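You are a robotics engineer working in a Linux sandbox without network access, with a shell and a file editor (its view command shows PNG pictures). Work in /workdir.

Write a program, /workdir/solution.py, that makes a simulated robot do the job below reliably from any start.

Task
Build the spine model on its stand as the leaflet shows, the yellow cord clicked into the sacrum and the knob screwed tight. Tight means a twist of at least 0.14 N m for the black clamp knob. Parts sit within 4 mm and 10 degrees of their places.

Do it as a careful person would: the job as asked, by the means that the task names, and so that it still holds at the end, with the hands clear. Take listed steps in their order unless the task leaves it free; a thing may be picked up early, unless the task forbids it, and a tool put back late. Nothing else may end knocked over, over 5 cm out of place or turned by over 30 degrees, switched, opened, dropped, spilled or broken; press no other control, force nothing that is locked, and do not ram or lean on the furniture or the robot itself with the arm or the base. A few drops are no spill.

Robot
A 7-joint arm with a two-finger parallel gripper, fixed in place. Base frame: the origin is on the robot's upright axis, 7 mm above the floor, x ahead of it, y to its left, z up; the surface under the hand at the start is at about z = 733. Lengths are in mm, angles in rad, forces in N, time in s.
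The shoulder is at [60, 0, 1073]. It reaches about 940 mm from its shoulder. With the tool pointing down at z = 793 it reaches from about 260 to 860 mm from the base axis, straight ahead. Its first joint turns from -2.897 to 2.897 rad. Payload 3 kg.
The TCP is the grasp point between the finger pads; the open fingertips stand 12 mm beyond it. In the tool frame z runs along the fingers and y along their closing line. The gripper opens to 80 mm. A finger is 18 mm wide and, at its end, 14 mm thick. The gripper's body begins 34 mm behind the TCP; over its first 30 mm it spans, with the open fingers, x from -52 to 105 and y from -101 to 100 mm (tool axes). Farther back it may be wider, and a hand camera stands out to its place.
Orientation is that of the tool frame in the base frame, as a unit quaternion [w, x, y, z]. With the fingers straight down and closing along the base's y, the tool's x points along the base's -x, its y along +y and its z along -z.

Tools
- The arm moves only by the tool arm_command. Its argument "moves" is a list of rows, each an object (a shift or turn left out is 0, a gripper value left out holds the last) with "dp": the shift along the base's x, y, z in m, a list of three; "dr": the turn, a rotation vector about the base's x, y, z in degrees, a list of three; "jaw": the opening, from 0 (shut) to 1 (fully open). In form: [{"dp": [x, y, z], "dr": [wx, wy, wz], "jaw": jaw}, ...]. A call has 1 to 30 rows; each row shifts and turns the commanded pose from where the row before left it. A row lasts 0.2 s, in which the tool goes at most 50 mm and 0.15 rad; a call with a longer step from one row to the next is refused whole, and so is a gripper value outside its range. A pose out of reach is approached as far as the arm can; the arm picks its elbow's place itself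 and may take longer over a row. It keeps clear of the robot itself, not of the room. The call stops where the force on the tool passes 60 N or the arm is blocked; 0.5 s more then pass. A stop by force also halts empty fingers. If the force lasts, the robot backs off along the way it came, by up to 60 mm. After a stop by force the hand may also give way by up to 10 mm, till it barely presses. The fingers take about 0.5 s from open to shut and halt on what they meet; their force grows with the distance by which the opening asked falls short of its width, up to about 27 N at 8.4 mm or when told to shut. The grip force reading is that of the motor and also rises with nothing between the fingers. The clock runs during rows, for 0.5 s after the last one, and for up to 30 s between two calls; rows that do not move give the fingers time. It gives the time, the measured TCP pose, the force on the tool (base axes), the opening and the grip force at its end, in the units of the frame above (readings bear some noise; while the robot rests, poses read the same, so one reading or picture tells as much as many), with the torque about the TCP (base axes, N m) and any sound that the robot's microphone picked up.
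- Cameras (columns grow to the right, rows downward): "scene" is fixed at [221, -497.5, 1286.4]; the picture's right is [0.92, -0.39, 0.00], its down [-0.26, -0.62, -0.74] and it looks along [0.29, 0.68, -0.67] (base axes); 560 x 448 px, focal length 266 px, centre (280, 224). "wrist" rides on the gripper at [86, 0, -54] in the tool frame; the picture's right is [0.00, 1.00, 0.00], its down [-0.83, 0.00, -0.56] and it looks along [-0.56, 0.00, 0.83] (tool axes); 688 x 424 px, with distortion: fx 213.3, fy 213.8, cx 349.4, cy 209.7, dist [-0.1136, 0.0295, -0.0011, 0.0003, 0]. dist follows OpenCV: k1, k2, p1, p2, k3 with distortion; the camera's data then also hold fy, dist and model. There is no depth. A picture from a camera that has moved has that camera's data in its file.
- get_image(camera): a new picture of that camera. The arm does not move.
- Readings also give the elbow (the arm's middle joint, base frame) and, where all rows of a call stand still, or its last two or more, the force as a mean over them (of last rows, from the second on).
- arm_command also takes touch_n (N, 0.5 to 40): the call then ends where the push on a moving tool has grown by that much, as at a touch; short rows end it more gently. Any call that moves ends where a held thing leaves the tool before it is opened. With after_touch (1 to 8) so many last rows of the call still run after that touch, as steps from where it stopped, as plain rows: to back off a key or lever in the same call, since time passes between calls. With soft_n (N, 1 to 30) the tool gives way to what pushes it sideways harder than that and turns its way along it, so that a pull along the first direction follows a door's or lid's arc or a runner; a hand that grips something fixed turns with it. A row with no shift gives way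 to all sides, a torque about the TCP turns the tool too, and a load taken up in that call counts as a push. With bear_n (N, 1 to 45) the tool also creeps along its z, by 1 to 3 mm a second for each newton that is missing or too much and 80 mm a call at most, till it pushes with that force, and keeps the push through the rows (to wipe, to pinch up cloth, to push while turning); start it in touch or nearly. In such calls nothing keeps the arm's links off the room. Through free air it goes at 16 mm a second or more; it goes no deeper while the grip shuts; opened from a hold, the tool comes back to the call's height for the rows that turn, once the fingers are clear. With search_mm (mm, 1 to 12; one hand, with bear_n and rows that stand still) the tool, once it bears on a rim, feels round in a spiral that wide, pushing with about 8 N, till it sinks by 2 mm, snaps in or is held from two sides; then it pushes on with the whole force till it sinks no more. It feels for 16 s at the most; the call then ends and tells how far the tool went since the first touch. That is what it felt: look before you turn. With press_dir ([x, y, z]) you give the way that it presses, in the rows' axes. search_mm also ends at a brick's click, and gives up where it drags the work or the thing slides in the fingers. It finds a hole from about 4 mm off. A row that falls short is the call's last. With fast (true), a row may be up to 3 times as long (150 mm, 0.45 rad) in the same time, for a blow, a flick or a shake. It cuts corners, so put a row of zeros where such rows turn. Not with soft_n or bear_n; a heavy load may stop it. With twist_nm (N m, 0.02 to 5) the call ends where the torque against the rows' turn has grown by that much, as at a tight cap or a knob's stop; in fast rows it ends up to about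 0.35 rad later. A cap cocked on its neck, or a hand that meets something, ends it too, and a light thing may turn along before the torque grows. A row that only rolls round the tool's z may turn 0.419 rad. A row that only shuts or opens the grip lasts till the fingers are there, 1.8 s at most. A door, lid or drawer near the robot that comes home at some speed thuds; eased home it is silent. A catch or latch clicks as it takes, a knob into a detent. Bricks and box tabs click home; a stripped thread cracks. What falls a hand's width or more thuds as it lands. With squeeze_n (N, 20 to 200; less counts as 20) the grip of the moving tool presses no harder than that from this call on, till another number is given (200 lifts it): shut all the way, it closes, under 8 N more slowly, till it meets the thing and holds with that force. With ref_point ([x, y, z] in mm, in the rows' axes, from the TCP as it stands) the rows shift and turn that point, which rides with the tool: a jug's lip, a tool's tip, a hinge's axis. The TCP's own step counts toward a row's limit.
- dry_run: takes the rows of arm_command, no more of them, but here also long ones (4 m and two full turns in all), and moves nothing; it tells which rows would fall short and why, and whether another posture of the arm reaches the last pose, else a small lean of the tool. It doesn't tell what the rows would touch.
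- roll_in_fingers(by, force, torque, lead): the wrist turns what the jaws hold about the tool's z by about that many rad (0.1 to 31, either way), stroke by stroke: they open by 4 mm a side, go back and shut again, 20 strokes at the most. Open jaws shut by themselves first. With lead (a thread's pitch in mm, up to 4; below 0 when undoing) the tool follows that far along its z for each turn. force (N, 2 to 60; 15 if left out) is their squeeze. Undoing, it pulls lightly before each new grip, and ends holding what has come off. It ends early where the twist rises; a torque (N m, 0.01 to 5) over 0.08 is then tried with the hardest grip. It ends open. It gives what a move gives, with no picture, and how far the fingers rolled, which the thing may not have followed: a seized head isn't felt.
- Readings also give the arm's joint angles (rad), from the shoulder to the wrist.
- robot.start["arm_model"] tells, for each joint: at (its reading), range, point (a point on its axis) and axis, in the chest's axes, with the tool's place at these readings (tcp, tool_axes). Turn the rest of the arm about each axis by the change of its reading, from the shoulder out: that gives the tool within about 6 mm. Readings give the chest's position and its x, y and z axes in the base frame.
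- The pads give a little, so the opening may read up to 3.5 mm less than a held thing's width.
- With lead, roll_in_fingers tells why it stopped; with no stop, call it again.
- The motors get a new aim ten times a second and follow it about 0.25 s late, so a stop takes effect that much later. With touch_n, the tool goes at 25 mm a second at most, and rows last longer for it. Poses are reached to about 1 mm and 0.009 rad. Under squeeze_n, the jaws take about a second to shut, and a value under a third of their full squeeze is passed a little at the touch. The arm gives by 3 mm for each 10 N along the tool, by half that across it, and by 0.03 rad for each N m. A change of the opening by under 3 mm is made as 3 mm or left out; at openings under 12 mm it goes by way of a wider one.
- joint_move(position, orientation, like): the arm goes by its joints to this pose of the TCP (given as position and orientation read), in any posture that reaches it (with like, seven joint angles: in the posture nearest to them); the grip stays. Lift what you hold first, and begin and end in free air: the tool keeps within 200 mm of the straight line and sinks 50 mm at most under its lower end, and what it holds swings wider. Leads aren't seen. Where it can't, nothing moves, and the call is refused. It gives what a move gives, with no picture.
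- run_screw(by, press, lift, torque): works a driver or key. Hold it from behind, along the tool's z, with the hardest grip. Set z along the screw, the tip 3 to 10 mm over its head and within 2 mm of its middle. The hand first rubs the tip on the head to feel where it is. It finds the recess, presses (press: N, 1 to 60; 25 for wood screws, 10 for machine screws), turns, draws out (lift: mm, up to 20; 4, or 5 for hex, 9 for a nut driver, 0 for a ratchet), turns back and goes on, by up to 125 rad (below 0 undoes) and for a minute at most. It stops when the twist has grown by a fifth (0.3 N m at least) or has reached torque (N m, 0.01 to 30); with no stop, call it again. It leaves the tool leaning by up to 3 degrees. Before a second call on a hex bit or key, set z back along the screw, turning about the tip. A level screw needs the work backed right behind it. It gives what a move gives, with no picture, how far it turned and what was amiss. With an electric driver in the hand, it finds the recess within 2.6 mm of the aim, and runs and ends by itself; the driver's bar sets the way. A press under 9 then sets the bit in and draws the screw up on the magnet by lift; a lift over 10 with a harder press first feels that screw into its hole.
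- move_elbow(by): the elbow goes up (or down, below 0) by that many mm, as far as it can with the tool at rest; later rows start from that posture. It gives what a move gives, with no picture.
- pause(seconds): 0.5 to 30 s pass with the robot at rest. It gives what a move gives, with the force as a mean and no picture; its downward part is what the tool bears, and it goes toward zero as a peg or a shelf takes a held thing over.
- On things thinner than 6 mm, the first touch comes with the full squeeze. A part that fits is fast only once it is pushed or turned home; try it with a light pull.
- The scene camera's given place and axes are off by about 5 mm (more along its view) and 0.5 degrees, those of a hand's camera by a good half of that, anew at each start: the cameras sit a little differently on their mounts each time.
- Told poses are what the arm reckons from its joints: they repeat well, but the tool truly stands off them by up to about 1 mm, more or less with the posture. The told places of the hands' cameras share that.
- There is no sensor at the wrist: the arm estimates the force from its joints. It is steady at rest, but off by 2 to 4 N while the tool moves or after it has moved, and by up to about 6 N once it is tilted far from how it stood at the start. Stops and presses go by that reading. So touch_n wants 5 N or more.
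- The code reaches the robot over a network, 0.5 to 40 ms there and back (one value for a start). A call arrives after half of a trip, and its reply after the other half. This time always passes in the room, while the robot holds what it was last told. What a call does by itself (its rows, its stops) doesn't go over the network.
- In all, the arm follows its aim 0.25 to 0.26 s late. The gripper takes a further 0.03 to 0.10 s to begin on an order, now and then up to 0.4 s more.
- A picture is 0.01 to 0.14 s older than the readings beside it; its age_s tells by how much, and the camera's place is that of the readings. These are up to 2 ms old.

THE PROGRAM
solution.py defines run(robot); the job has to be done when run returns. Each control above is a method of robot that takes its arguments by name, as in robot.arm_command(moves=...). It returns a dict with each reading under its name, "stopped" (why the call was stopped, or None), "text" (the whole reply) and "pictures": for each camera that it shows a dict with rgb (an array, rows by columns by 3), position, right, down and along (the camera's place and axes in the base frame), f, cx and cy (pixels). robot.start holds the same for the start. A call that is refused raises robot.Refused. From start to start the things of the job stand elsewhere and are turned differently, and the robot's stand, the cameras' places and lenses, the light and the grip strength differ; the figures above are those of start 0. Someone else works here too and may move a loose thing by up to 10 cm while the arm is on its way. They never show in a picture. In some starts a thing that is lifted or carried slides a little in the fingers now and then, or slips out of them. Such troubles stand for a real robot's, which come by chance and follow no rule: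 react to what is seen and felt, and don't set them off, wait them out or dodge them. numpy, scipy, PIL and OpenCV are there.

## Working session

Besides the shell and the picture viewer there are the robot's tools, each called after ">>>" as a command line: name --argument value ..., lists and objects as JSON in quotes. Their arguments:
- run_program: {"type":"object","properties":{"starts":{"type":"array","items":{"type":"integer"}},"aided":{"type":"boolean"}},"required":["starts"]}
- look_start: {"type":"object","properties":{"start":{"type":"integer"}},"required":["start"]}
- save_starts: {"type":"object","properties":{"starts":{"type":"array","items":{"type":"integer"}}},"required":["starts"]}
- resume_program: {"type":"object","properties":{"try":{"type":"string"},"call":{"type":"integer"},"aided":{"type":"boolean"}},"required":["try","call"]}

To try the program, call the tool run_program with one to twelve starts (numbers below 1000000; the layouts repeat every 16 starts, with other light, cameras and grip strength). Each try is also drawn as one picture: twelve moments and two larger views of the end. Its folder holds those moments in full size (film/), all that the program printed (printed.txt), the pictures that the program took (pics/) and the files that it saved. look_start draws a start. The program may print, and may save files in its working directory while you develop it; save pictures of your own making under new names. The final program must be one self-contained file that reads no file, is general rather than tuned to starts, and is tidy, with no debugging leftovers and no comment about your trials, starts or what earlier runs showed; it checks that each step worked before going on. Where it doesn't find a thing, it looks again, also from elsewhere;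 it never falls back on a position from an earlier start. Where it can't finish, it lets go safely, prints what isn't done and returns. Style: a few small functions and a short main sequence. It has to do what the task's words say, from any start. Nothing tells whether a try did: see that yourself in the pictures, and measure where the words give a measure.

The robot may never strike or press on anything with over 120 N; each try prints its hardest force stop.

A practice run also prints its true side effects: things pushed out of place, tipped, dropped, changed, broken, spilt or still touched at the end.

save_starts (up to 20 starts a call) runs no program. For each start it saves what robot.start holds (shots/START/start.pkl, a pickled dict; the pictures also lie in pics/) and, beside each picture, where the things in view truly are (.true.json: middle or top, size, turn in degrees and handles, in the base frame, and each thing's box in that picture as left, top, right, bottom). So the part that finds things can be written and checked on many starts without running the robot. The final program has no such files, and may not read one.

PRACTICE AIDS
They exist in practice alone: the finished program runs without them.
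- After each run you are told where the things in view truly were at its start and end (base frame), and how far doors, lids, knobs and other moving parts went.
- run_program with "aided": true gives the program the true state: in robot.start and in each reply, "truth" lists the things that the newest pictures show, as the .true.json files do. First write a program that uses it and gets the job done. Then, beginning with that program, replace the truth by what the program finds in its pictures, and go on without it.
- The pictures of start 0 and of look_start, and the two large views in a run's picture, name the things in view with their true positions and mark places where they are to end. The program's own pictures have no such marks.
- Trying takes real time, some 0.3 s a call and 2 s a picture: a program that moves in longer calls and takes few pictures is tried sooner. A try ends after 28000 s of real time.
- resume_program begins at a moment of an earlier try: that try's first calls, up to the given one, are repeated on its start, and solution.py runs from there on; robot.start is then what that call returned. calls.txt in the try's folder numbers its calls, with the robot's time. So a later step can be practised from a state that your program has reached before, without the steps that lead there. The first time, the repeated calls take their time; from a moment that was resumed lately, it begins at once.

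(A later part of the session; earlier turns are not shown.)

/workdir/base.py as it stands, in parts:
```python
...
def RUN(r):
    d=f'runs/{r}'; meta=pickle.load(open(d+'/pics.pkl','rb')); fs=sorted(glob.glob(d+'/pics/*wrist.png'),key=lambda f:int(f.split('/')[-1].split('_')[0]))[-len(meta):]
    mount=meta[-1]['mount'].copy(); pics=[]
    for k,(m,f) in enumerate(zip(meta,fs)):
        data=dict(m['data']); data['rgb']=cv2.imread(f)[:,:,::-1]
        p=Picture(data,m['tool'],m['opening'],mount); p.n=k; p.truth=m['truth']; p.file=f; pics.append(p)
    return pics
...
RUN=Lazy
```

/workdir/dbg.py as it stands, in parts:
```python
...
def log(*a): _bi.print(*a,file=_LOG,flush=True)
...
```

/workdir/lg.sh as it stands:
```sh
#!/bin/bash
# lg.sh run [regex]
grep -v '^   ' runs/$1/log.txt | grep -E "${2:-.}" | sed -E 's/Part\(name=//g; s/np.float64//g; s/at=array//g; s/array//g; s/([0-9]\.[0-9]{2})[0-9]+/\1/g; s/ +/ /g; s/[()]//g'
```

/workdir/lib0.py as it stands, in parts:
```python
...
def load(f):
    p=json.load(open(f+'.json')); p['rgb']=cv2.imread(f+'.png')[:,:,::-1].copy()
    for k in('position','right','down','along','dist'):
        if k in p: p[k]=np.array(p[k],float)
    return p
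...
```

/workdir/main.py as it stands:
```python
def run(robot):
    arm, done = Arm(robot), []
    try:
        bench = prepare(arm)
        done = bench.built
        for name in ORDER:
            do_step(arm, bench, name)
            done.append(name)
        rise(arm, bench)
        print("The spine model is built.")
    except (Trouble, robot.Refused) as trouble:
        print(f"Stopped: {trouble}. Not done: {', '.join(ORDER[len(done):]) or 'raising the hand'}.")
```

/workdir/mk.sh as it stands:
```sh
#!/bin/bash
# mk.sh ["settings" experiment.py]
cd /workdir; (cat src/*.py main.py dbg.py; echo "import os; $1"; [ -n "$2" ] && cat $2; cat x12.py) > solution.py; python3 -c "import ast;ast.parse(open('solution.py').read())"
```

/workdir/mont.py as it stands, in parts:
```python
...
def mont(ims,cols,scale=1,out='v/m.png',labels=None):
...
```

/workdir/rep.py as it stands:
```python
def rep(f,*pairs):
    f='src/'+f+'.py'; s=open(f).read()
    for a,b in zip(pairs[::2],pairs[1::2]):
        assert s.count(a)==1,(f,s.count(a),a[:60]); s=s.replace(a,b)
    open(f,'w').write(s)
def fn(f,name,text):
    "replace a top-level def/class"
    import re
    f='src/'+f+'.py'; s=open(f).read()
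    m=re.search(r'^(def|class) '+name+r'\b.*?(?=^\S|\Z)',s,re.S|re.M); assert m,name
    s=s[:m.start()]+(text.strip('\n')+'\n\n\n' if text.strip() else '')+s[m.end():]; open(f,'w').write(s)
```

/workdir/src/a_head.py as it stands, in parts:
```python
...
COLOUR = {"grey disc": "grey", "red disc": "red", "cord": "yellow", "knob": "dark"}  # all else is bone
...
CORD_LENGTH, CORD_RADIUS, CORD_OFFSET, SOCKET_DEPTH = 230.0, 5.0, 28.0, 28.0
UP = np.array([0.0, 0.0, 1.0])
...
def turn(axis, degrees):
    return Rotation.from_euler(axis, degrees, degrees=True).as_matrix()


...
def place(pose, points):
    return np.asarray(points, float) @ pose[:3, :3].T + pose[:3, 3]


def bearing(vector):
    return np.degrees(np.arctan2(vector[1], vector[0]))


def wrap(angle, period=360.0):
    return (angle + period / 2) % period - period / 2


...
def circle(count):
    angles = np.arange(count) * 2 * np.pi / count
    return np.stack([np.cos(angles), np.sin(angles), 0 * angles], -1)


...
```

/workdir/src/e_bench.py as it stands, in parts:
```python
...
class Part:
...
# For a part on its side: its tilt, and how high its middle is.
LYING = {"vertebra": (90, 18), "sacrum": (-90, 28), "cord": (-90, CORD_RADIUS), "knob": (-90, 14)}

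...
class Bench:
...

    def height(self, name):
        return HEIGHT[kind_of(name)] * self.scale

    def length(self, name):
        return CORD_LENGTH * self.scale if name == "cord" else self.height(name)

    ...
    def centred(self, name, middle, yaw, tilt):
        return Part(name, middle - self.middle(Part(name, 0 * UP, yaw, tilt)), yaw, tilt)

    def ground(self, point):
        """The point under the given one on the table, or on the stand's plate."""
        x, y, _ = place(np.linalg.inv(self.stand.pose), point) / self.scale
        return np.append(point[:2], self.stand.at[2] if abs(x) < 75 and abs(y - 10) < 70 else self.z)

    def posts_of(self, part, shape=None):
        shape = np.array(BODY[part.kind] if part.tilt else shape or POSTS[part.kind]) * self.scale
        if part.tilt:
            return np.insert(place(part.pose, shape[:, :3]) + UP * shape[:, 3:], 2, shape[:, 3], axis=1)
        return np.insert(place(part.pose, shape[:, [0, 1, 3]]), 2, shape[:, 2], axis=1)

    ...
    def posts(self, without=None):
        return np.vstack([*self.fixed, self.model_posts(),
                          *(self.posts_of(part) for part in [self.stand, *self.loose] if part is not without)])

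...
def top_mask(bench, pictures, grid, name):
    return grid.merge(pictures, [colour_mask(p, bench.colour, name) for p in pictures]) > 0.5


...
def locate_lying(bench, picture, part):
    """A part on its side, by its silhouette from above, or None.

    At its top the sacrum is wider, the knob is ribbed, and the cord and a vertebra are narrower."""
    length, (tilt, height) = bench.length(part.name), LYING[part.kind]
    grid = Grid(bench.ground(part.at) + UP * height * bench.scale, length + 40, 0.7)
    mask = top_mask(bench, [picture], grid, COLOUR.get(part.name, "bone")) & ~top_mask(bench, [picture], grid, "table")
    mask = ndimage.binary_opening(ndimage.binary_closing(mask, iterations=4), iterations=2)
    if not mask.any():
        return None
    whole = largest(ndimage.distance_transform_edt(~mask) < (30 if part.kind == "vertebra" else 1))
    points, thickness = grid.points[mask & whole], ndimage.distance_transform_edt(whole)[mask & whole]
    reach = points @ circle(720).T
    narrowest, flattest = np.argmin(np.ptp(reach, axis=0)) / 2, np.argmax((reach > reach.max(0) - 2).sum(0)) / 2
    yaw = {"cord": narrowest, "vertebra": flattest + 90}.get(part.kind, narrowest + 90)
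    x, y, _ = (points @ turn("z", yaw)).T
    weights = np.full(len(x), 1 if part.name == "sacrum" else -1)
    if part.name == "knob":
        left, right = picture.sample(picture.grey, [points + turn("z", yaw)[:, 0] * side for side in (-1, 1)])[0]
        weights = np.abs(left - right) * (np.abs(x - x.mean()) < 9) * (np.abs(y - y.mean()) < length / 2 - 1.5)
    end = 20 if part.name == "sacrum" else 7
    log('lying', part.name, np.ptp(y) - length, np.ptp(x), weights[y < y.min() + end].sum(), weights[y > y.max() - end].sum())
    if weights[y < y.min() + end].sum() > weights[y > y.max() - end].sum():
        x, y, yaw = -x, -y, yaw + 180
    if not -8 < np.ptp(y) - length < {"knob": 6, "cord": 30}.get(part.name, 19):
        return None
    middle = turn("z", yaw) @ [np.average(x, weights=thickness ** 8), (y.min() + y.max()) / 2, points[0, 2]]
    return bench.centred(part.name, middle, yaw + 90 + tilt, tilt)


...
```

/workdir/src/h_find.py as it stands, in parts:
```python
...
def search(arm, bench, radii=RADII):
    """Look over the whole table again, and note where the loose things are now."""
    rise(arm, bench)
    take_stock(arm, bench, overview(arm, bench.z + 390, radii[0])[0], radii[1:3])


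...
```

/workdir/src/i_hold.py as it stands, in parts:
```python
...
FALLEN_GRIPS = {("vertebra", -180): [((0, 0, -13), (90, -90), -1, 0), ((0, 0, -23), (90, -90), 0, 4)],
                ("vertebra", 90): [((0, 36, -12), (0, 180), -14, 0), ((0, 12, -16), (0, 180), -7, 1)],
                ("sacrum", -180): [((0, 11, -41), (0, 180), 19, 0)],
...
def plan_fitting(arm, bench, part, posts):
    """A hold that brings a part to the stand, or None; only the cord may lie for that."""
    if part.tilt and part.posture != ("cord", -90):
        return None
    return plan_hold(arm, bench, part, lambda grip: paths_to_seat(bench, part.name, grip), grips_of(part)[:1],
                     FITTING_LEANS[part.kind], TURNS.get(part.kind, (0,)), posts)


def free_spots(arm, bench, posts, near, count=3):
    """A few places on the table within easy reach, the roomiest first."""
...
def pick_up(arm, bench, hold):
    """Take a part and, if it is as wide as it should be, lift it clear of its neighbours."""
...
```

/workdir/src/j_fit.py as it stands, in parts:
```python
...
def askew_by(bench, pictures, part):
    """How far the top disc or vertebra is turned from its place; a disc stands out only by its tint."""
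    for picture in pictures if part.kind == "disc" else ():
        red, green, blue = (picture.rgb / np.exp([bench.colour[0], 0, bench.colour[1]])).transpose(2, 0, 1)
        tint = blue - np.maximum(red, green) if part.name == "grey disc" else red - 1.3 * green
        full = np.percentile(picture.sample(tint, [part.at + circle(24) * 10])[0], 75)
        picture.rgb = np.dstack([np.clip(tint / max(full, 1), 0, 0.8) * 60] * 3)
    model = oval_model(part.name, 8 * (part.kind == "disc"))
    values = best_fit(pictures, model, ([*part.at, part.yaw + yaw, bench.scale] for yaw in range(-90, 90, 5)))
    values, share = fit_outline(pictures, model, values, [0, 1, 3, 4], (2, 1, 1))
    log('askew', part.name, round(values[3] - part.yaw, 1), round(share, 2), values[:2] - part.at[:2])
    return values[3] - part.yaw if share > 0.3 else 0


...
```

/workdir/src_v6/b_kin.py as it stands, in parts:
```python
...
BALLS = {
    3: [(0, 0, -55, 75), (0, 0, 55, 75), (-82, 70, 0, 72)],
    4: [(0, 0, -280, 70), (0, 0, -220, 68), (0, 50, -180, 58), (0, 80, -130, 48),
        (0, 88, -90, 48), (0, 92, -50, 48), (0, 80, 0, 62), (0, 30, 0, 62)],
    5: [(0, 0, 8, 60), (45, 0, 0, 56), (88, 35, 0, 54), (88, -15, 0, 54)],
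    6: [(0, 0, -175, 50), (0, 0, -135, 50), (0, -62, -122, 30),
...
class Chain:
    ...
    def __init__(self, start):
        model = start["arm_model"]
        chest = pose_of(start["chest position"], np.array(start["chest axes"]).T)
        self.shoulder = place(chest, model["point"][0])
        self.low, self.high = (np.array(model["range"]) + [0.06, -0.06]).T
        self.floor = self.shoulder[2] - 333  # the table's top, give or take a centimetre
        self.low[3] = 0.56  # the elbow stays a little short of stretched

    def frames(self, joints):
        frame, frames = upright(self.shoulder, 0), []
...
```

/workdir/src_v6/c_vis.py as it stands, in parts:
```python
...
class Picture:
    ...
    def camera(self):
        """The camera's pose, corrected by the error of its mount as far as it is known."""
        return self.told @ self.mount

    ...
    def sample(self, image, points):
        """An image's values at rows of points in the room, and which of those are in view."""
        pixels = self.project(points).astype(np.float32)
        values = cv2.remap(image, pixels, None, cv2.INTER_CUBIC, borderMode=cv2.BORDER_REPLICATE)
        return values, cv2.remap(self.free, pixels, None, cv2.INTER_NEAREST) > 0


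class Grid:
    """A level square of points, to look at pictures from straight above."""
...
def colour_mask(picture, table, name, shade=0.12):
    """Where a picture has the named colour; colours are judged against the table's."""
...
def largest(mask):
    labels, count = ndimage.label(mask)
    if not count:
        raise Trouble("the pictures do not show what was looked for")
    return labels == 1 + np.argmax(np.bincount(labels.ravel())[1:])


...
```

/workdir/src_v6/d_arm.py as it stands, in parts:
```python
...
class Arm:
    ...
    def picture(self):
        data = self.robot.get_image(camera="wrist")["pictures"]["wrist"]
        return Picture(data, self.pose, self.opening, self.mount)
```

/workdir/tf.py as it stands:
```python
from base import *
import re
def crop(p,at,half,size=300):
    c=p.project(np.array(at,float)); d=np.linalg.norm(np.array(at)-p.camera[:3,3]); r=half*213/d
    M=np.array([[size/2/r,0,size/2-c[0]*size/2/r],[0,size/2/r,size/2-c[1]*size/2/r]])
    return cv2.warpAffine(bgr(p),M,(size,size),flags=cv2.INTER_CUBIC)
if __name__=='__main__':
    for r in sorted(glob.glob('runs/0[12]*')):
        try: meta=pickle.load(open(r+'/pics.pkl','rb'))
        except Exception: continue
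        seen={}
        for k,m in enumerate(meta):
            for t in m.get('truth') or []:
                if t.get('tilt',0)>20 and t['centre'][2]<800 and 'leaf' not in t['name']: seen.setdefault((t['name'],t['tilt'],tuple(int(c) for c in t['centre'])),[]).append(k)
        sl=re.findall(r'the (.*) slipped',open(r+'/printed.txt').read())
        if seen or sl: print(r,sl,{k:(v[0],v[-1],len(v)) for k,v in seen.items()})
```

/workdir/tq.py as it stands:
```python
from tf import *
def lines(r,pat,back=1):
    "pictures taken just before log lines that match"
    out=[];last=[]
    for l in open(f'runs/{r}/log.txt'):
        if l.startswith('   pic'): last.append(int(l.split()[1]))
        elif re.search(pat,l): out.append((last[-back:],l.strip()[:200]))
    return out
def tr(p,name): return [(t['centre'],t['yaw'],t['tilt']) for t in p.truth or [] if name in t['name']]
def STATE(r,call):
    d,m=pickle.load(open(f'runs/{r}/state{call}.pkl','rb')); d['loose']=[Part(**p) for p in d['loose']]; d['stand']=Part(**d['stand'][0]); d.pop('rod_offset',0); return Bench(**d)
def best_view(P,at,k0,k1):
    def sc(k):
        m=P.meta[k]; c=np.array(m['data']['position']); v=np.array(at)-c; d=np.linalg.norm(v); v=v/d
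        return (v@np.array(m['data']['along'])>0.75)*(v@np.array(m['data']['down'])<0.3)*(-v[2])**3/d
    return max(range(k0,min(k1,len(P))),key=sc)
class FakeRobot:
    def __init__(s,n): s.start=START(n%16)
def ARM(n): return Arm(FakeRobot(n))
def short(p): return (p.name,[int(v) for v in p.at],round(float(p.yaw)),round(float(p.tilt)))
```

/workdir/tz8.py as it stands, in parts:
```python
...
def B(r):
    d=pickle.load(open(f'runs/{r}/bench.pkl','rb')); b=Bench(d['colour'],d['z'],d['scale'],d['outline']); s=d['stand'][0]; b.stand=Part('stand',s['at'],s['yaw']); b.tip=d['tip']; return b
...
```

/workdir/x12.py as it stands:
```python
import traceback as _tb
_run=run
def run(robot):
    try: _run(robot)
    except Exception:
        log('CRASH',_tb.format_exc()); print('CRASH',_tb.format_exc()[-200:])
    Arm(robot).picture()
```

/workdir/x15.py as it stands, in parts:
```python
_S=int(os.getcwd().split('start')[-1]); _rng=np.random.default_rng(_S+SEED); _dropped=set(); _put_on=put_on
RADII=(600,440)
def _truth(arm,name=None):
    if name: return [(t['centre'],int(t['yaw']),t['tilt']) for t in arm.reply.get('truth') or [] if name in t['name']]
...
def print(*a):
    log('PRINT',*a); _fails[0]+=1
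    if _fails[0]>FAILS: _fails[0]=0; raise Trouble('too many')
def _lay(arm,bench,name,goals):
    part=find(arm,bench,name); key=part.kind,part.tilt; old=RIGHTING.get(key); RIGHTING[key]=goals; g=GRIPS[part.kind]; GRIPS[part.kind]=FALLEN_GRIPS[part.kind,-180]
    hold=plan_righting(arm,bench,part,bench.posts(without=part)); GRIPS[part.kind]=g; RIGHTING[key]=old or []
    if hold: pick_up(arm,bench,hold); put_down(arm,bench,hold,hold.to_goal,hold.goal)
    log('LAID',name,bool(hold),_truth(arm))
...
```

```bash
cd /workdir && python3 - <<'EOF'
from rep import *
rep('i_hold','((0, 36, -12), (0, 180), -14, 0), ((0, 12, -16), (0, 180), -7, 1)','((0, 36, -12), (0, 180), 19, 0), ((0, 12, -16), (0, 180), 26, 1)')
EOF
grep -h "^lying cord" runs/02[5-8]*/log.txt | cut -c1-80; ./lg.sh 032_start5 | grep -A22 "LAID L4" | cut -c1-260 | grep -v knob.0; grep -A28 "^CORD" runs/032_start0/log.txt | head -30 | cut -c1-200
```

```text
lying cord 0.9998066661890744 9.828921128674068
lying cord 0.9998066661890739 10.073217605591582
lying cord 1.0044486362047715 10.193794908410316
lying cord 0.9998066661890741 9.708386189933096
lying cord 0.9998066661890739 9.80671620932501
lying cord 1.0041244338749604 9.676628564510624
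lying cord 1.0004920577035958 9.938112489558474
lying cord 1.005509327284011 9.999263896677874
lying cord 1.0807353903746464 15.832823923599562
lying cord 1.0914770074379165 16.211977126665147
lying cord 1.0917442362424805 16.172538857400184
lying cord 1.0824608222512913 15.307522232723215
lying cord 1.0936545170502792 15.747276637456991
lying cord 1.089998089876075 15.725070073322115
lying cord 1.0863152864717236 15.39498720409739
lying cord 1.0841713965813355 15.98354043580332
lying cord 1.0936545170502794 15.358500810805538
lying cord 1.0951298128662077 16.177488895035424
lying cord 1.082494724856126 15.249041630930094
lying cord 1.0936508953043655 16.026555037969388
lying cord 1.0918951825688 15.674303850873343
lying cord 1.0807353903746466 15.176068844346275
lying cord 0.8529347576562821 15.690546784933076
lying cord 0.8490447667368219 15.455385491122229
lying cord 1.0805844440483265 14.933238590862459
lying cord 1.0936545170502792 15.783763030748787
lying cord 1.078825109566848 15.905796710183267
lying cord 1.095593126402612 15.518523433027951
lying cord 1.0936545170502787 16.20902525069198
lying cord 1.0805844440483268 15.601331064289525
lying cord 3.0573954164634074 11.566859593271062 -119 -92
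lying cord 1.7602543117144194 11.409141800525504 -117 -110
lying cord 0.761048032928926 12.157150669947171 -127 -97
lying cord 0.43253565634447 12.887129727075422 -92 -129
LAID L4 True ['orange t', [461, 191, 828], 118, 75]
STEP 3 call 408
look_at 'L4', [480.31, 195.85, 762.29], yaw=115.0, tilt=88 None
parts ['L2', 'T12', 'T12', 'L3', 'L5', 'grey', 'grey', 'grey', 'grey', 'grey', 'red ', 'knob'] ['vertebra', [358.77, -65.23, 769.17], yaw=0.0, tilt=0.0]
letters 0.82
look_at 'L2', [ 617.29, -231.59, 769.17], yaw=299.97, tilt=0.0 'L2', [ 618.54, -230.67, 769.17], yaw=299.16, tilt=0.0
letters 0.82
look_at 'T12', [751.86, 153.47, 769.17], yaw=267.70, tilt=0.0 'L1', [752.05, 156.6 , 769.17], yaw=265.28, tilt=0.0
letters 0.82
look_at 'T12', [416.43, -5.62, 769.17], yaw=353.93, tilt=0.0 'T12', [416.32, -4.56, 769.17], yaw=354.86, tilt=0.0
letters 0.78
look_at 'L3', [710.72, 299.58, 769.17], yaw=208.56, tilt=0.0 'L3', [710.75, 302.17, 769.17], yaw=212.10, tilt=0.0
letters 0.79
look_at 'L5', [541.47, 384.59, 769.17], yaw=309.08, tilt=0.0 'L5', [540.62, 386.65, 769.17], yaw=309.50, tilt=0.0
PRINT Trying again: the L4 was not found.
TROUBLE the L4 was not found
STEP 3 call 441
inspect L4
stand [-0.4 -0.02] -0.0 0.77
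rod [ 0.29 -0.34] [-0.1 -0.36] 0.59
shows L4 0.99
askew L4 -27.8 0.27 [ 0.24 -0.4 ]
CORD [([460.0, -84.0, 919.0], -171.0, 179)] [460.74 -83.17 922.13] [460.63 -82.86 800.88]
   > 236 405.3 (419) [469.6, -78.7, 901.6] F [0.8, 2.6, -3.2] Mz 0.42 w 8.8 q [-0.59  1.04  0.78  1.59 -0.7   2.48 -3.  ] {'hardest press of base, trunk or arm so far': '43 N'}
feed cord -0.2 [0.8, 2.6, -3.2] False
   > 237 407.2 (420) [469.2, -79.3, 887.7] F [0.7, 0.8, -2.5] Mz 0.36 w 8.8 q [-0.58  1.06  0.77  1.58 -0.71  2.46 -3.  ] {'hardest press of base, trunk or arm so far': '43 N'}
   > 238 408.1 (421) [469.2, -79.4, 887.6] F [0.6, 0.8, -2.2] Mz 0.36 w 16.8 q [-0.58  1.06  0.77  1.58 -0.71  2.46 -3.  ] {'hardest press of base, trunk or arm so far': '43 N'}
   > 239 409.4 (423) [462.8, -81.8, 887.3] F [1.0, -1.6, -3.0] Mz -0.06 w 16.8 q [-0.6   1.05  0.77  1.61 -0.71  2.44 -2.99] {'hardest press of base, trunk or arm so far': '43 N'}
   > 240 410.4 (423) [462.8, -81.8, 887.4] F [0.8, -1.8, -2.9] Mz -0.06 w 9.0 q [-0.6   1.05  0.78  1.61 -0.71  2.44 -2.99] {'hardest press of base, trunk or arm so far': '43 N'}
   > 241 411.7 (425) [463.1, -81.8, 887.3] F [0.8, -1.3, 7.1] Mz -0.06 w 9.0 q [-0.59  1.05  0.77  1.6  -0.71  2.45 -2.99] {'hardest press of base, trunk or arm so far': '43 N'}
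   > 242 413.0 (427) [463.5, -81.7, 887.3] F [0.7, -0.9, 17.0] Mz -0.04 w 9.0 q [-0.59  1.05  0.77  1.6  -0.71  2.45 -2.99] {'hardest press of base, trunk or arm so far': '43 N'}
   > 243 414.3 (428) [463.6, -81.8, 887.3] F [0.5, -1.1, 25.6] Mz -0.06 w 9.0 q [-0.59  1.05  0.77  1.6  -0.71  2.45 -2.99] {'hardest press of base, trunk or arm so far': '43 N'}
   > 244 415.6 (430) [463.8, -82.0, 887.3] F [2.3, 0.9, 41.0] Mz 0.06 w 9.0 q [-0.59  1.06  0.77  1.6  -0.71  2.45 -2.99] {'hardest press of base, trunk or arm so far': '43 N'}
   > 245 416.9 (431) [463.6, -82.2, 886.9] F [1.7, 1.1, 46.9] Mz 0.08 w 9.0 q [-0.59  1.06  0.77  1.59 -0.71  2.46 -2.99] {'hardest press of base, trunk or arm so far': '43 N'}
   > 246 418.2 (433) [463.3, -82.3, 883.0] F [1.7, 1.1, 48.2] Mz 0.13 w 9.0 q [-0.58  1.07  0.76  1.59 -0.72  2.46 -2.99] {'hardest press of base, trunk or arm so far': '43 N'}
   > 247 419.5 (435) [463.2, -82.5, 879.0] F [-0.3, 1.3, 44.5] Mz 0.21 w 9.0 q [-0.58  1.07  0.76  1.58 -0.72  2.45 -2.99] {'hardest press of base, trunk or arm so far': '43 N'}
   > 248 420.8 (437) [463.0, -82.7, 876.8] F [-0.1, -0.2, 45.4] Mz 0.03 w 9.0 q [-0.58  1.08  0.76  1.58 -0.72  2.45 -2.99] {'hardest press of base, trunk or arm so far': '43 N'}
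   > 249 422.1 (439) [463.8, -82.6, 873.9] F [-0.7, 0.1, 48.0] Mz 0.17 w 9.0 q [-0.58  1.09  0.75  1.58 -0.72  2.45 -2.99] {'hardest press of base, trunk or arm so far': '43 N'}
   > 250 423.4 (440) [463.9, -82.7, 870.3] F [2.0, -1.0, 46.9] Mz 0.0 w 9.0 q [-0.58  1.09  0.75  1.58 -0.73  2.44 -2.99] {'hardest press of base, trunk or arm so far': '43 N'}
   > 251 424.7 (442) [463.5, -82.9, 867.6] F [0.7, -0.4, 47.2] Mz 0.11 w 9.0 q [-0.57  1.1   0.75  1.57 -0.73  2.44 -2.99] {'hardest press of base, trunk or arm so far': '43 N'}
   > 252 426.0 (444) [463.2, -82.8, 863.1] F [1.9, -1.3, 42.6] Mz -0.01 w 9.0 q [-0.57  1.1   0.74  1.57 -0.73  2.44 -2.99] {'hardest press of base, trunk or arm so far': '43 N'}
   > 253 427.3 (446) [463.9, -83.1, 860.0] F [1.7, 0.7, 44.6] Mz 0.17 w 9.2 q [-0.57  1.11  0.74  1.57 -0.73  2.43 -2.99] {'hardest press of base, trunk or arm so far': '43 N'}
   > 254 430.8 (450) [462.4, -82.1, 919.3] F [1.8, 0.3, -4.3] Mz -0.12 w 9.0 q [-0.61  0.98  0.79  1.64 -0.68  2.47 -3.01] {'hardest press of base, trunk or arm so far': '43 N'}
   > 255 433.1 (452) [481.1, -79.1, 1152.2] F [0.7, 1.5, -3.0] Mz 0.14 w 9.0 q [-0.71  0.62  1.01  1.53 -0.69  2.71 -3.27] {'the forearm leant on something, up to 50 N': '', 'hardest press of base, tr
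   > 256 438.4 (459) [481.8, -80.4, 1039.4] F [1.8, -2.7, -1.7] Mz 0.09 w 9.0 q [-0.69  0.74  0.93  1.64 -0.67  2.52 -3.13] {'hardest press of base, trunk or arm so far': '47 N', 'stops so far': 1, 's
   > 257 439.3 (460) [481.2, -78.9, 1039.4] F [1.1, 1.0, -4.1] Mz 0.13 w 21.0 q [-0.69  0.74  0.93  1.64 -0.66  2.52 -3.13] {'heard': 'thud, thud', 'hardest press of base, trunk or arm so far': '47 N'
   > 258 440.8 (462) [480.9, -79.4, 1099.0] F [2.5, -1.3, -5.2] Mz -0.23 w 21.0 q [-0.7   0.66  0.97  1.59 -0.66  2.62 -3.2 ] {'hardest press of base, trunk or arm so far': '47 N', 'stops so far': 1}
PRINT Trying again: the way up is not free.
TROUBLE the way up is not free
STEP 1 call 258
inspect cord
--
```

```bash
cd /workdir && for f in runs/02[4-9]*/log.txt runs/03*/log.txt; do n=$(grep -n -m1 "hardest press" $f | cut -d: -f1); [ -n "$n" ] && echo "$f $n $(grep -o "arm so far': '[0-9]* N" $f | tail -1) $(grep -oE "'the [a-z ]+(leant|struck|hit|touched)[^']*'" $f | sort | uniq -c | tr -s ' ' | tr '\n' ';')"; done; grep -B9 -m1 "hardest press" runs/032_start0/log.txt | cut -c1-330; grep -E "^   > (255|256) " runs/032_start0/log.txt | cut -c100-500
```

```text
runs/028_start0/log.txt 365 arm so far': '42 N  2 'the forearm leant on something, up to 42 N';
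runs/032_start0/log.txt 299 arm so far': '47 N  2 'the forearm leant on something, up to 42 N'; 1 'the forearm leant on something, up to 43 N'; 1 'the forearm leant on something, up to 47 N'; 1 'the forearm leant on something, up to 50 N';
   > 223 385.9 (399) [607.9, 64.5, 778.7] F [-1.1, -1.0, 1.3] Mz 0.01 w 34.5 q [-0.03  0.54  0.13  2.19 -0.15  0.42 -1.43] 
   > 224 386.6 (399) [607.5, 66.3, 778.8] F [-1.9, 0.4, -0.4] Mz 0.06 w 34.5 q [-0.03  0.54  0.13  2.19 -0.15  0.42 -1.42] 
   > 225 388.7 (401) [607.8, 65.5, 749.9] F [-0.9, -2.1, 1.1] Mz 0.08 w 34.5 q [-0.01  0.61  0.11  2.16 -0.17  0.38 -1.4 ] 
   > 226 389.4 (401) [607.7, 65.6, 748.9] F [-1.1, 0.0, -0.1] Mz 0.0 w 34.5 q [-0.01  0.61  0.11  2.16 -0.16  0.37 -1.4 ] 
   > 227 390.3 (402) [607.7, 65.6, 749.0] F [-1.1, -0.2, 0.8] Mz -0.02 w 8.8 q [-0.01  0.61  0.11  2.16 -0.16  0.37 -1.4 ] 
grip cord 8.8 10.110694344539596 [   0.    -9.8 -121.6] 0
   pic 62
   > 229 392.0 (404) [606.9, 65.7, 808.8] F [0.2, -1.1, -1.9] Mz -0.06 w 8.8 q [-0.04  0.47  0.15  2.21 -0.14  0.48 -1.42] 
   > 230 394.9 (407) [607.5, 65.7, 1094.2] F [-0.9, 0.1, -1.7] Mz -0.01 w 8.8 q [-0.09 -0.01  0.21  2.01  0.    1.13 -1.52] 
   > 231 399.0 (411) [482.2, -77.1, 1167.6] F [4.7, 3.2, -50.5] Mz 0.07 w 8.8 q [-0.69  0.64  1.02  1.48 -0.69  2.78 -3.28] {'the forearm leant on something, up to 42 N': '', 'hardest press of base, trunk or arm so far': '42 N'}
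1.53 -0.69  2.71 -3.27] {'the forearm leant on something, up to 50 N': '', 'hardest press of base, trunk or arm so far': '47 N', 'stops so far': 1, 'stopped in row 7': 'the arm was blocked; the commanded pose is now the measured one'}
 1.64 -0.67  2.52 -3.13] {'hardest press of base, trunk or arm so far': '47 N', 'stops so far': 1, 'stopped in row 24': 'the force on the tool changed by as much as was asked; the commanded p'}
```

```bash
cd /workdir && cat > t5.py <<'EOF'
from tq import *
Q=[]
for f in sorted(glob.glob('runs/029*/log.txt')+glob.glob('runs/02[678]*/log.txt')+glob.glob('runs/032*/log.txt')):
    q=np.array([[float(v) for v in m.split()] for m in re.findall(r' q \[(.*?)\]',open(f).read())]); print(f[5:-8],q[:,5].max(),q[q[:,5].argmax(),6],end=' | ')
c=ARM(0).chain; print(c.low,c.high)
def gap(q):
    F=c.frames(np.array([q]))[0]; a=np.array(BALLS[4],float); b=np.array(BALLS[6][2:],float)
    return (np.linalg.norm(place(F[4],a[:,:3])[:,None]-place(F[6],b[:,:3]),axis=-1)-a[:,3:]-b[:,3]).min()
for q6 in (2.0,2.2,2.4,2.5,2.6,2.71,2.78): print(q6,[round(gap([0,.6,1,1.5,-.7,q6,q7])) for q7 in (-3.27,-3,-2.4,-1.6,-0.8,0,0.8,1.6,2)])
EOF
python3 t5.py; cat > t6.py <<'EOF'
from tq import *
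ims=[]
for r in ('032_start0','032_start5','028_start0','028_start5','028_start13','027_start0','027_start5','027_start13'):
    P=RUN(r)
    for (ks,l),(k2,l2) in zip(lines(r,'^lying cord'),[x for x in lines(r,"^look_at Part.name='cord'") if 'tilt=0.0)' not in x[1]]):
        p=P[ks[0]]; d=pickle.load(open(f'runs/{r}/bench.pkl','rb')); m=largest(colour_mask(p,d['colour'],'yellow')); pts=np.argwhere(m)[:,::-1]; ax=np.linalg.eigh(np.cov(pts.T))[1][:,1]
        for e in (pts[np.argmin(pts@ax)],pts[np.argmax(pts@ax)]):
            M=np.array([[6,0,90-6*e[0]],[0,6,90-6*e[1]]],float); ims.append(cv2.warpAffine(bgr(p),M,(180,180),flags=cv2.INTER_CUBIC))
        print(r,l,p.camera[:3,3])
mont(ims,6)
EOF
python3 t6.py
```

```text
026_start0 1.73 -0.13 | 026_start10 2.02 -2.97 | 026_start13 1.69 0.0 | 026_start5 2.14 -3.29 | 027_start0 1.94 -2.85 | 027_start13 1.67 0.08 | 027_start5 1.78 -0.01 | 028_start0 2.77 -3.28 | 028_start13 2.69 0.64 | 028_start5 2.56 0.12 | 029_start80 2.02 -3.36 | 029_start81 1.57 0.01 | 029_start82 1.89 1.48 | 029_start83 1.97 0.41 | 029_start84 2.05 0.01 | 029_start86 2.02 -2.87 | 029_start89 2.24 -2.99 | 029_start90 1.88 -3.28 | 029_start91 2.21 -2.81 | 029_start92 2.53 -2.89 | 029_start94 1.91 -1.33 | 029_start95 2.47 -2.86 | 032_start0 2.87 -3.27 | 032_start5 2.06 1.1 | [-2.8  -1.67 -2.8   0.56 -2.8  -0.52 -3.59] [2.8  1.67 2.8  2.98 2.8  3.06 2.02]
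2.0 [26, 38, 45, 48, 49, 38, 28, 1, -1]
2.2 [26, 38, 45, 48, 49, 38, 28, 1, -1]
2.4 [26, 38, 45, 48, 43, 38, 28, 1, -1]
2.5 [26, 38, 45, 46, 35, 35, 27, 1, -1]
2.6 [26, 38, 45, 32, 26, 23, 18, 1, -1]
2.71 [26, 38, 45, 16, 17, 11, 7, 1, -1]
2.78 [26, 38, 45, 7, 10, 4, -1, 1, -1]
032_start0 lying cord 1.1581189500556377 11.230792272804138 -100 -104 [607.1   39.6  985.93]
032_start0 lying cord 0.8300174372682534 11.155670779862135 -93 -122 [512.76 270.58 985.54]
032_start5 lying cord 1.3230755599458348 12.658997586586452 -93 -113 [552.19  85.61 993.6 ]
028_start0 lying cord 3.0573954164634074 11.566859593271062 -119 -92 [560.94 206.58 987.94]
028_start5 lying cord 0.761048032928926 12.157150669947171 -127 -97 [596.99 185.16 993.97]
028_start5 lying cord 0.43253565634447 12.887129727075422 -92 -129 [573.89 117.67 993.97]
028_start13 lying cord 1.7602543117144194 11.409141800525504 -117 -110 [641.36 313.26 990.57]
```

View /workdir/v/m.png

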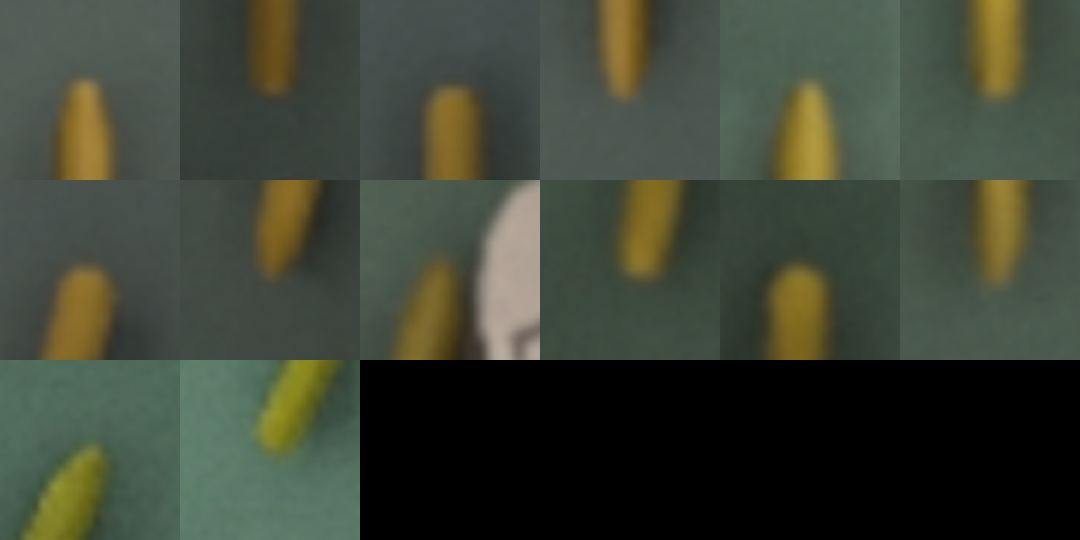

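```bash
cd /workdir && python3 - <<'EOF'
from rep import *
rep('e_bench','''    end = 20 if part.name == "sacrum" else 7
''','''    if part.name == "cord":  # either end may look thinner for lying in the shade
        weights = -1 / np.where(y < y.mean(), (y < y.min() + 35).sum(), (y > y.max() - 35).sum())
    end = 20 if part.name == "sacrum" else 7
''')
rep('b_kin','''        self.low[3] = 0.56  # the elbow stays a little short of stretched
''','''        self.low[3] = 0.56   # the elbow stays a little short of stretched
        self.high[5] = 2.45  # and the hand clear of the forearm
''')
EOF
cat > t6.py <<'EOF'
from tz8 import *
for r in ('032_start0','032_start5','028_start0','028_start5','028_start13'):
    P=RUN(r); b=B(r)
    for (ks,l) in lines(r,'^lying cord'):
        p=P[ks[0]]; locate_lying(b,p,Part('cord',p.camera[:3,3])); print(r,np.array(L[-1][2:])*[1,1,100,100])
seen=set()
for r in sorted(glob.glob('runs/029*')+glob.glob('runs/024*')+glob.glob('runs/02[0-3]*'),reverse=True):
    r=r[5:]; n=int(r.split('start')[1])%16; m=re.search(r'STEP 1 call (\d+)',open(f'runs/{r}/log.txt').read())
    if n in seen or not m: continue
    seen.add(n); b=STATE(r,int(m[1])); arm=ARM(n); cord=[p for p in b.loose if p.name=='cord'][0]; b.loose.remove(cord); b.fixed.extend(b.posts_of(cord)[1:]); posts=b.posts(); out=[]; t=time.time()
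    spot=free_spots(arm,b,posts,b.tip)[0]
    for yaw in (0,90,180,270):
        h=plan_fitting(arm,b,b.centred('cord',spot+UP*5,yaw,-90),posts); out.append(h and (round(float(h.to_goal.cost),1),round(float(h.to_goal.joints[5]),1)))
    print(n,out,round(time.time()-t))
EOF
python3 t6.py
```

```text
032_start0 [  1.81  11.33 -13.68 -15.2 ]
032_start0 [  0.83  11.16 -14.61 -17.78]
032_start5 [  1.77  12.62 -12.67 -15.12]
028_start0 [  2.95  11.63 -13.46 -16.52]
028_start5 [  0.76  11.9  -16.53 -14.26]
028_start5 [  0.07  12.89 -13.3  -17.64]
028_start13 [  1.71  11.67 -15.83 -15.6 ]
15 [(0.6, 1.1), (0.6, 1.1), (0.6, 1.1), (0.6, 1.1)] 0
14 [(3.6, 1.7), (3.6, 1.7), (3.6, 1.7), (3.6, 1.7)] 1
12 [(2.5, 1.8), (2.5, 1.8), (2.5, 1.8), (2.5, 1.8)] 0
11 [(5.1, 1.6), (5.1, 1.6), (0.0, 2.0), (5.1, 1.6)] 1
10 [(2.0, 2.0), (2.0, 2.0), (2.0, 2.0), (2.0, 2.0)] 1
9 [(2.8, 1.8), (2.8, 1.8), (1.4, 1.8), (2.8, 1.8)] 1
6 [(5.7, 1.8), (5.7, 1.8), (0.0, 2.0), (5.7, 1.8)] 1
4 [(2.5, 2.1), (2.5, 2.1), (2.5, 2.1), (2.5, 2.1)] 1
3 [(1.6, 0.4), (1.6, 0.4), (1.6, 0.4), (1.6, 0.4)] 1
2 [(5.5, 1.1), (5.5, 1.1), (5.5, 1.1), (5.5, 1.1)] 0
0 [(1.1, 2.2), (1.1, 2.2), (1.1, 2.2), (1.1, 2.2)] 1Traceback (most recent call last):
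  File "/workdir/t6.py", line 10, in <module>
    seen.add(n); b=STATE(r,int(m[1])); arm=ARM(n); cord=[p for p in b.loose if p.name=='cord'][0]; b.loose.remove(cord); b.fixed.extend(b.posts_of(cord)[1:]); posts=b.posts(); out=[]; t=time.time()
                   ~~~~~^^^^^^^^^^^^^
  File "/workdir/tq.py", line 11, in STATE
    d,m=pickle.load(open(f'runs/{r}/state{call}.pkl','rb')); d['loose']=[Part(**p) for p in d['loose']]; d['stand']=Part(**d['stand'][0]); d.pop('rod_offset',0); return Bench(**d)
                                                                                                                                                                         ~~~~~^^^^^
TypeError: Bench.__init__() got an unexpected keyword argument 'socket'
```

```bash
cd /workdir && cat > t6.py <<'EOF'
from tz8 import *
for r in ('032_start0','032_start5','028_start0','028_start5','028_start13','026_start10','027_start0','027_start5'):
    P=RUN(r); b=B(r)
    for (ks,l) in lines(r,'^lying cord')[:2]:
        p=P[ks[0]]; g=Grid([*p.camera[:2,3],b.z+5],200,0.7); out=[]
        m0=top_mask(b,[p],g,'yellow'); tint=p.sample(p.rgb[...,0]/np.exp(b.colour[0])-p.rgb[...,2]/np.exp(b.colour[1]),g.points)[0]
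        m1=ndimage.binary_dilation(m0,iterations=3)&(tint>0.6*ndimage.maximum_filter(tint,31))
        for m in (m0,m1):
            pts=g.points[largest(m)]; y=pts@np.linalg.eigh(np.cov(pts.T))[1][:,2]
            out.append([round(float((y<y.min()+e).sum()/(y<y.min()+35).sum()/((y>y.max()-e).sum()/(y>y.max()-35).sum())),2) for e in (5,7,10)]+[round(float((y<y.min()+7).sum()/(y>y.max()-7).sum()),2),round(np.ptp(y)-b.length('cord'))])
        print(r,out)
EOF
python3 t6.py
```

```text
032_start0 [[1.01, 1.04, 1.05, 1.03, 2], [0.72, 0.78, 0.86, 0.82, 1]]
032_start0 [[0.78, 0.81, 0.86, 0.78, 2], [0.74, 0.81, 0.87, 0.82, 0]]
032_start5 [[0.8, 0.84, 0.94, 0.78, 2], [0.81, 0.84, 0.89, 0.89, 1]]
028_start0 [[0.78, 0.83, 0.91, 0.86, 3], [0.72, 0.78, 0.84, 0.73, 1]]
028_start5 [[1.23, 1.21, 1.12, 1.33, 2], [1.32, 1.23, 1.17, 1.32, 1]]
028_start5 [[1.35, 1.27, 1.2, 1.34, 1], [1.49, 1.37, 1.25, 1.39, 0]]
028_start13 [[1.16, 1.07, 1.04, 1.06, 2], [1.27, 1.22, 1.12, 1.18, 0]]
026_start10 [[1.2, 1.16, 1.05, 1.31, 0], [1.22, 1.18, 1.09, 1.19, 0]]
026_start10 [[1.07, 1.0, 0.94, 1.1, 0], [1.14, 1.1, 1.06, 1.07, 0]]
```

```bash
cd /workdir && python3 - <<'EOF'
from rep import *
fn('e_bench','locate_lying','''
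def locate_flat_cord(bench, picture, near):
    """The cord where it lies flat, by its silhouette from above, or None; its top is the tapered end."""
    def bluntness(direction):
        depth = (points @ direction).max() - points @ direction
        return (depth < 5).sum() / (depth < 35).sum()

    grid = Grid([*near[:2], bench.z + CORD_RADIUS * bench.scale], 270, 0.7)
    red, _, blue = bench.balanced(picture)
    tint = picture.sample(red - blue, grid.points)[0]
    mask = ndimage.binary_dilation(top_mask(bench, [picture], grid, "yellow"), iterations=3)
    mask &= tint > 0.6 * ndimage.maximum_filter(tint * mask, 31)
    if mask.sum() < 1000:
        return None
    points = grid.points[largest(mask)]
    axis = np.linalg.eigh(np.cov(points.T))[1][:, 2]
    along = (points - points.mean(0)) @ axis
    log('lying cord', np.ptp(along) - bench.length("cord"), bluntness(axis) / bluntness(-axis))
    if abs(np.ptp(along) - bench.length("cord")) > 8:
        return None
    middle = points.mean(0) + axis * (along.min() + along.max()) / 2
    return bench.centred("cord", middle, bearing(min(axis, -axis, key=bluntness)) - 90, -90)


def locate_lying(bench, picture, part):
    """A part on its side, by its silhouette from above, or None.

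    At its top the sacrum is wider, a vertebra narrower, and the knob is ribbed."""
    length, (tilt, height) = bench.length(part.name), LYING[part.kind]
    grid = Grid(bench.ground(part.at) + UP * height * bench.scale, length + 40, 0.7)
    mask = top_mask(bench, [picture], grid, COLOUR.get(part.name, "bone")) & ~top_mask(bench, [picture], grid, "table")
    mask = ndimage.binary_opening(ndimage.binary_closing(mask, iterations=4), iterations=2)
    if not mask.any():
        return None
    whole = largest(ndimage.distance_transform_edt(~mask) < (30 if part.kind == "vertebra" else 1))
    points, thickness = grid.points[mask & whole], ndimage.distance_transform_edt(whole)[mask & whole]
    reach = points @ circle(720).T
    narrowest, flattest = np.argmin(np.ptp(reach, axis=0)), np.argmax((reach > reach.max(0) - 2).sum(0))
    yaw = (flattest if part.kind == "vertebra" else narrowest) / 2 + 90
    x, y, _ = (points @ turn("z", yaw)).T
    weights = np.full(len(x), 1 if part.name == "sacrum" else -1)
    if part.name == "knob":
        left, right = picture.sample(picture.grey, [points + turn("z", yaw)[:, 0] * side for side in (-1, 1)])[0]
        weights = np.abs(left - right) * (np.abs(x - x.mean()) < 9) * (np.abs(y - y.mean()) < length / 2 - 1.5)
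    end = 20 if part.name == "sacrum" else 7
    log('lying', part.name, np.ptp(y) - length, np.ptp(x), weights[y < y.min() + end].sum(), weights[y > y.max() - end].sum())
    if weights[y < y.min() + end].sum() > weights[y > y.max() - end].sum():
        x, y, yaw = -x, -y, yaw + 180
    if not -8 < np.ptp(y) - length < (6 if part.name == "knob" else 19):
        return None
    middle = turn("z", yaw) @ [np.average(x, weights=thickness ** 8), (y.min() + y.max()) / 2, points[0, 2]]
    return bench.centred(part.name, middle, yaw + 90 + tilt, tilt)
''')
rep('e_bench',''' "cord": (-90, CORD_RADIUS),''','',
'''    if part.name == "cord":
        return locate_lying(bench, picture, part)''','''    if part.name == "cord":
        return locate_flat_cord(bench, picture, part.at)''',
'''    def height(self, name):''','''    def balanced(self, picture):
        """A picture's red, green and blue, scaled so that the table is grey."""
        return (picture.rgb / np.exp([self.colour[0], 0, self.colour[1]])).transpose(2, 0, 1)

    def height(self, name):''')
rep('j_fit','(picture.rgb / np.exp([bench.colour[0], 0, bench.colour[1]])).transpose(2, 0, 1)','bench.balanced(picture)')
EOF
cat > t6.py <<'EOF'
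from tz8 import *
for r in sorted(glob.glob('runs/02[678]*')+glob.glob('runs/032*')):
    r=r[5:]; P=RUN(r); b=B(r); out=[]
    for (ks,l) in lines(r,'^lying (cord|knob|sacrum)')[:6]:
        p=P[ks[0]]; n=l.split()[1]; T=tr(p,n)
        f=locate_flat_cord(b,p,p.camera[:3,3]) if n=='cord' else locate_lying(b,p,Part(n,p.camera[:3,3])); print(r,n,np.array([float(v) for v in l.split()[2:]]),np.array(L[-1][1+(n!='cord'):]),T and T[0][1:],f and T and (b.middle(f)-T[0][0],round(wrap(f.yaw))))
r='032_start5'; P=RUN(r); ks=lines(r,'^parts',6)[-1][0]; mont([crop(P[k],[355,-92,758],90) for k in ks[:4]],4)
EOF
python3 t6.py
```

```text
026_start10 cord [1.   9.83] [0.55 0.78] [] []
026_start10 cord [ 1.   10.07] [0.5  0.85] [] []
026_start10 cord [ 1.   10.19] [0.55 0.86] [] []
026_start10 cord [1.   9.71] [0.49 0.86] [] []
026_start10 cord [1.   9.81] [0.52 0.77] [] []
026_start10 cord [1.   9.68] [0.5  0.77] [] []
026_start5 cord [ 1.08 15.83] [19.38  0.86] (25.0, 98) None
026_start5 cord [ 1.09 16.21] [21.58  0.84] (25.0, 98) None
026_start5 cord [ 1.09 16.17] [20.96  0.74] (25.0, 98) None
026_start5 cord [ 1.08 15.31] [18.47  0.86] (25.0, 98) None
026_start5 cord [ 1.09 15.75] [21.91  0.89] (25.0, 98) None
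026_start5 cord [ 1.09 15.73] [20.96  0.87] (25.0, 98) None
027_start0 sacrum [  12.72  105.15 3266.   2496.  ] [  11.68  103.99 3154.   2517.  ] (110.0, 90) (array([-3.24, 12.01,  1.35]), -68)
027_start0 sacrum [  12.34  104.8  3209.   2528.  ] [  11.5   103.43 3170.   2511.  ] (112.0, 90) (array([-3.39, 12.86,  1.35]), -68)
027_start0 sacrum [  12.96  108.32 3164.   2550.  ] [  11.91  107.26 3206.   2547.  ] (114.0, 90) (array([0.97, 1.3 , 1.35]), -67)
027_start5 sacrum [  14.5   114.12 2669.   3270.  ] [  13.39  112.36 2658.   3264.  ] (38.0, 90) (array([ 0.33, -0.68,  0.13]), -141)
027_start5 sacrum [  14.29  113.76 2649.   3398.  ] [  13.39  112.26 2615.   3371.  ] (38.0, 90) (array([-2.01, -2.62,  0.13]), -141)
027_start5 sacrum [  14.07  113.66 3430.   2598.  ] [  13.08  111.69 3401.   2612.  ] (38.0, 90) (array([-2.73, -2.19,  0.13]), -140)
028_start0 sacrum [  12.51  107.5  2143.   4059.  ] [  12.2   107.13 4060.   2177.  ] (-137.0, 90) (array([ 3.76, -3.01,  1.79]), 43)
028_start0 sacrum [  11.83  107.54 3978.   2247.  ] [  11.76  107.02 3968.   2257.  ] (-136.0, 90) (array([ 2.99, -3.13,  1.79]), 44)
028_start0 sacrum [  11.9   107.41 3438.   2509.  ] [  11.9   107.41 3468.   2467.  ] (-136.0, 90) (array([0.49, 0.7 , 1.79]), 45)
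028_start0 cord [   3.06   11.57 -119.    -92.  ] [1.09 1.39] (-81.0, 90) (array([ 0.76, -0.7 ,  1.57]), -81)
028_start0 knob [ 8.43 28.   28.53 29.16] [ 9.55 28.21 20.86 17.58] (-117.0, 180) None
028_start0 knob [ 9.83 28.7   0.    0.  ] [ 9.83 28.7   0.    0.  ] (160.0, 180) None
028_start13 sacrum [  10.24  101.79 2488.   3118.  ] [  10.21  102.04 2498.   3112.  ] (-59.0, 90) (array([-1.9 ,  0.95, -0.12]), 121)
028_start13 sacrum [  10.34  101.88 3272.   2392.  ] [  10.45  102.06 2328.   3288.  ] (-59.0, 90) (array([-0.4 ,  1.36, -0.12]), 122)
028_start13 cord [   1.76   11.41 -117.   -110.  ] [0.33 0.8 ] (-88.0, 90) (array([ 1.32, -2.06, -0.43]), 92)
028_start13 knob [   1.06   24.12 1326.44  820.6 ] [   1.06   23.63  816.71 1334.21] (67.0, 87) (array([ 0.53, -0.15,  0.3 ]), 82)
028_start13 knob [   1.39   24.45  843.71 1365.79] [   1.34   24.49  880.29 1310.1 ] (77.0, 87) (array([ 1.42, -0.79,  0.3 ]), 75)
028_start13 knob [   0.96   24.4  1308.    901.08] [   1.2    24.62 1260.67  914.48] (78.0, 87) (array([-0.98, -0.24,  0.3 ]), 74)
028_start5 cord [   0.76   12.16 -127.    -97.  ] [0.4  0.87] (-81.0, 90) (array([ 0.09, -0.88, -0.02]), 99)
028_start5 cord [   0.43   12.89  -92.   -129.  ] [0.18 0.67] (-81.0, 90) (array([ 0.5 , -0.2 , -0.02]), 99)
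028_start5 knob [  2.64  29.14 932.9  636.43] [  2.65  29.29 943.84 672.11] (53.0, 87) (array([ 1.03, -0.02,  0.44]), 54)
028_start5 knob [   2.4    29.37 1324.87 1199.19] [   2.33   29.13 1319.23 1196.86] (55.0, 87) (array([-0.21, -0.04,  0.44]), 54)
028_start5 knob [   2.8    29.32 1173.37 1074.38] [   3.04   29.32 1181.69 1022.04] (55.0, 87) (array([-1.31,  0.26,  0.44]), 56)
028_start5 knob [   2.92   28.77 1222.65 1021.39] [   2.73   28.7  1213.72 1066.65] (52.0, 87) (array([-0.19, -0.18,  0.44]), 50)
032_start0 cord [   1.16   11.23 -100.   -104.  ] [0.55 1.24] (4.0, 90) (array([1.08, 1.4 , 1.2 ]), -176)
032_start0 cord [   0.83   11.16  -93.   -122.  ] [0.47 1.35] (-149.0, 90) (array([ 0.28, -0.48,  1.2 ]), -149)
032_start5 cord [   1.32   12.66  -93.   -113.  ] [0.52 1.23] (10.0, 90) (array([-0.49,  0.97,  1.11]), -170)
```

View /workdir/v/m.png

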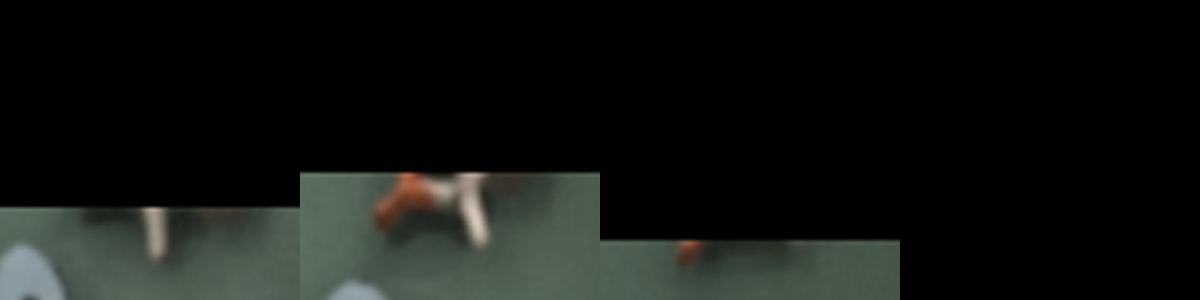

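```bash
cd /workdir && python3 - <<'EOF'
s=open('x15.py').read()
s=s.replace("RADII=(600,440)\n","").replace("if hold: pick_up(arm,bench,hold); put_down","if hold: pick_up(arm,bench,hold); hold.opening=lambda m: 80; put_down")
open('x15.py','w').write(s)
EOF
./mk.sh "SEED=1; TILT=40; HIGH=170; FAILS=3; DROP=('leancord',); STEPS=(0,1,2,11,4,13); LAY={'L1':[[(90,19)]],'T12':[[(92,19)]]}" x15.py
```

```text
(no output)
```

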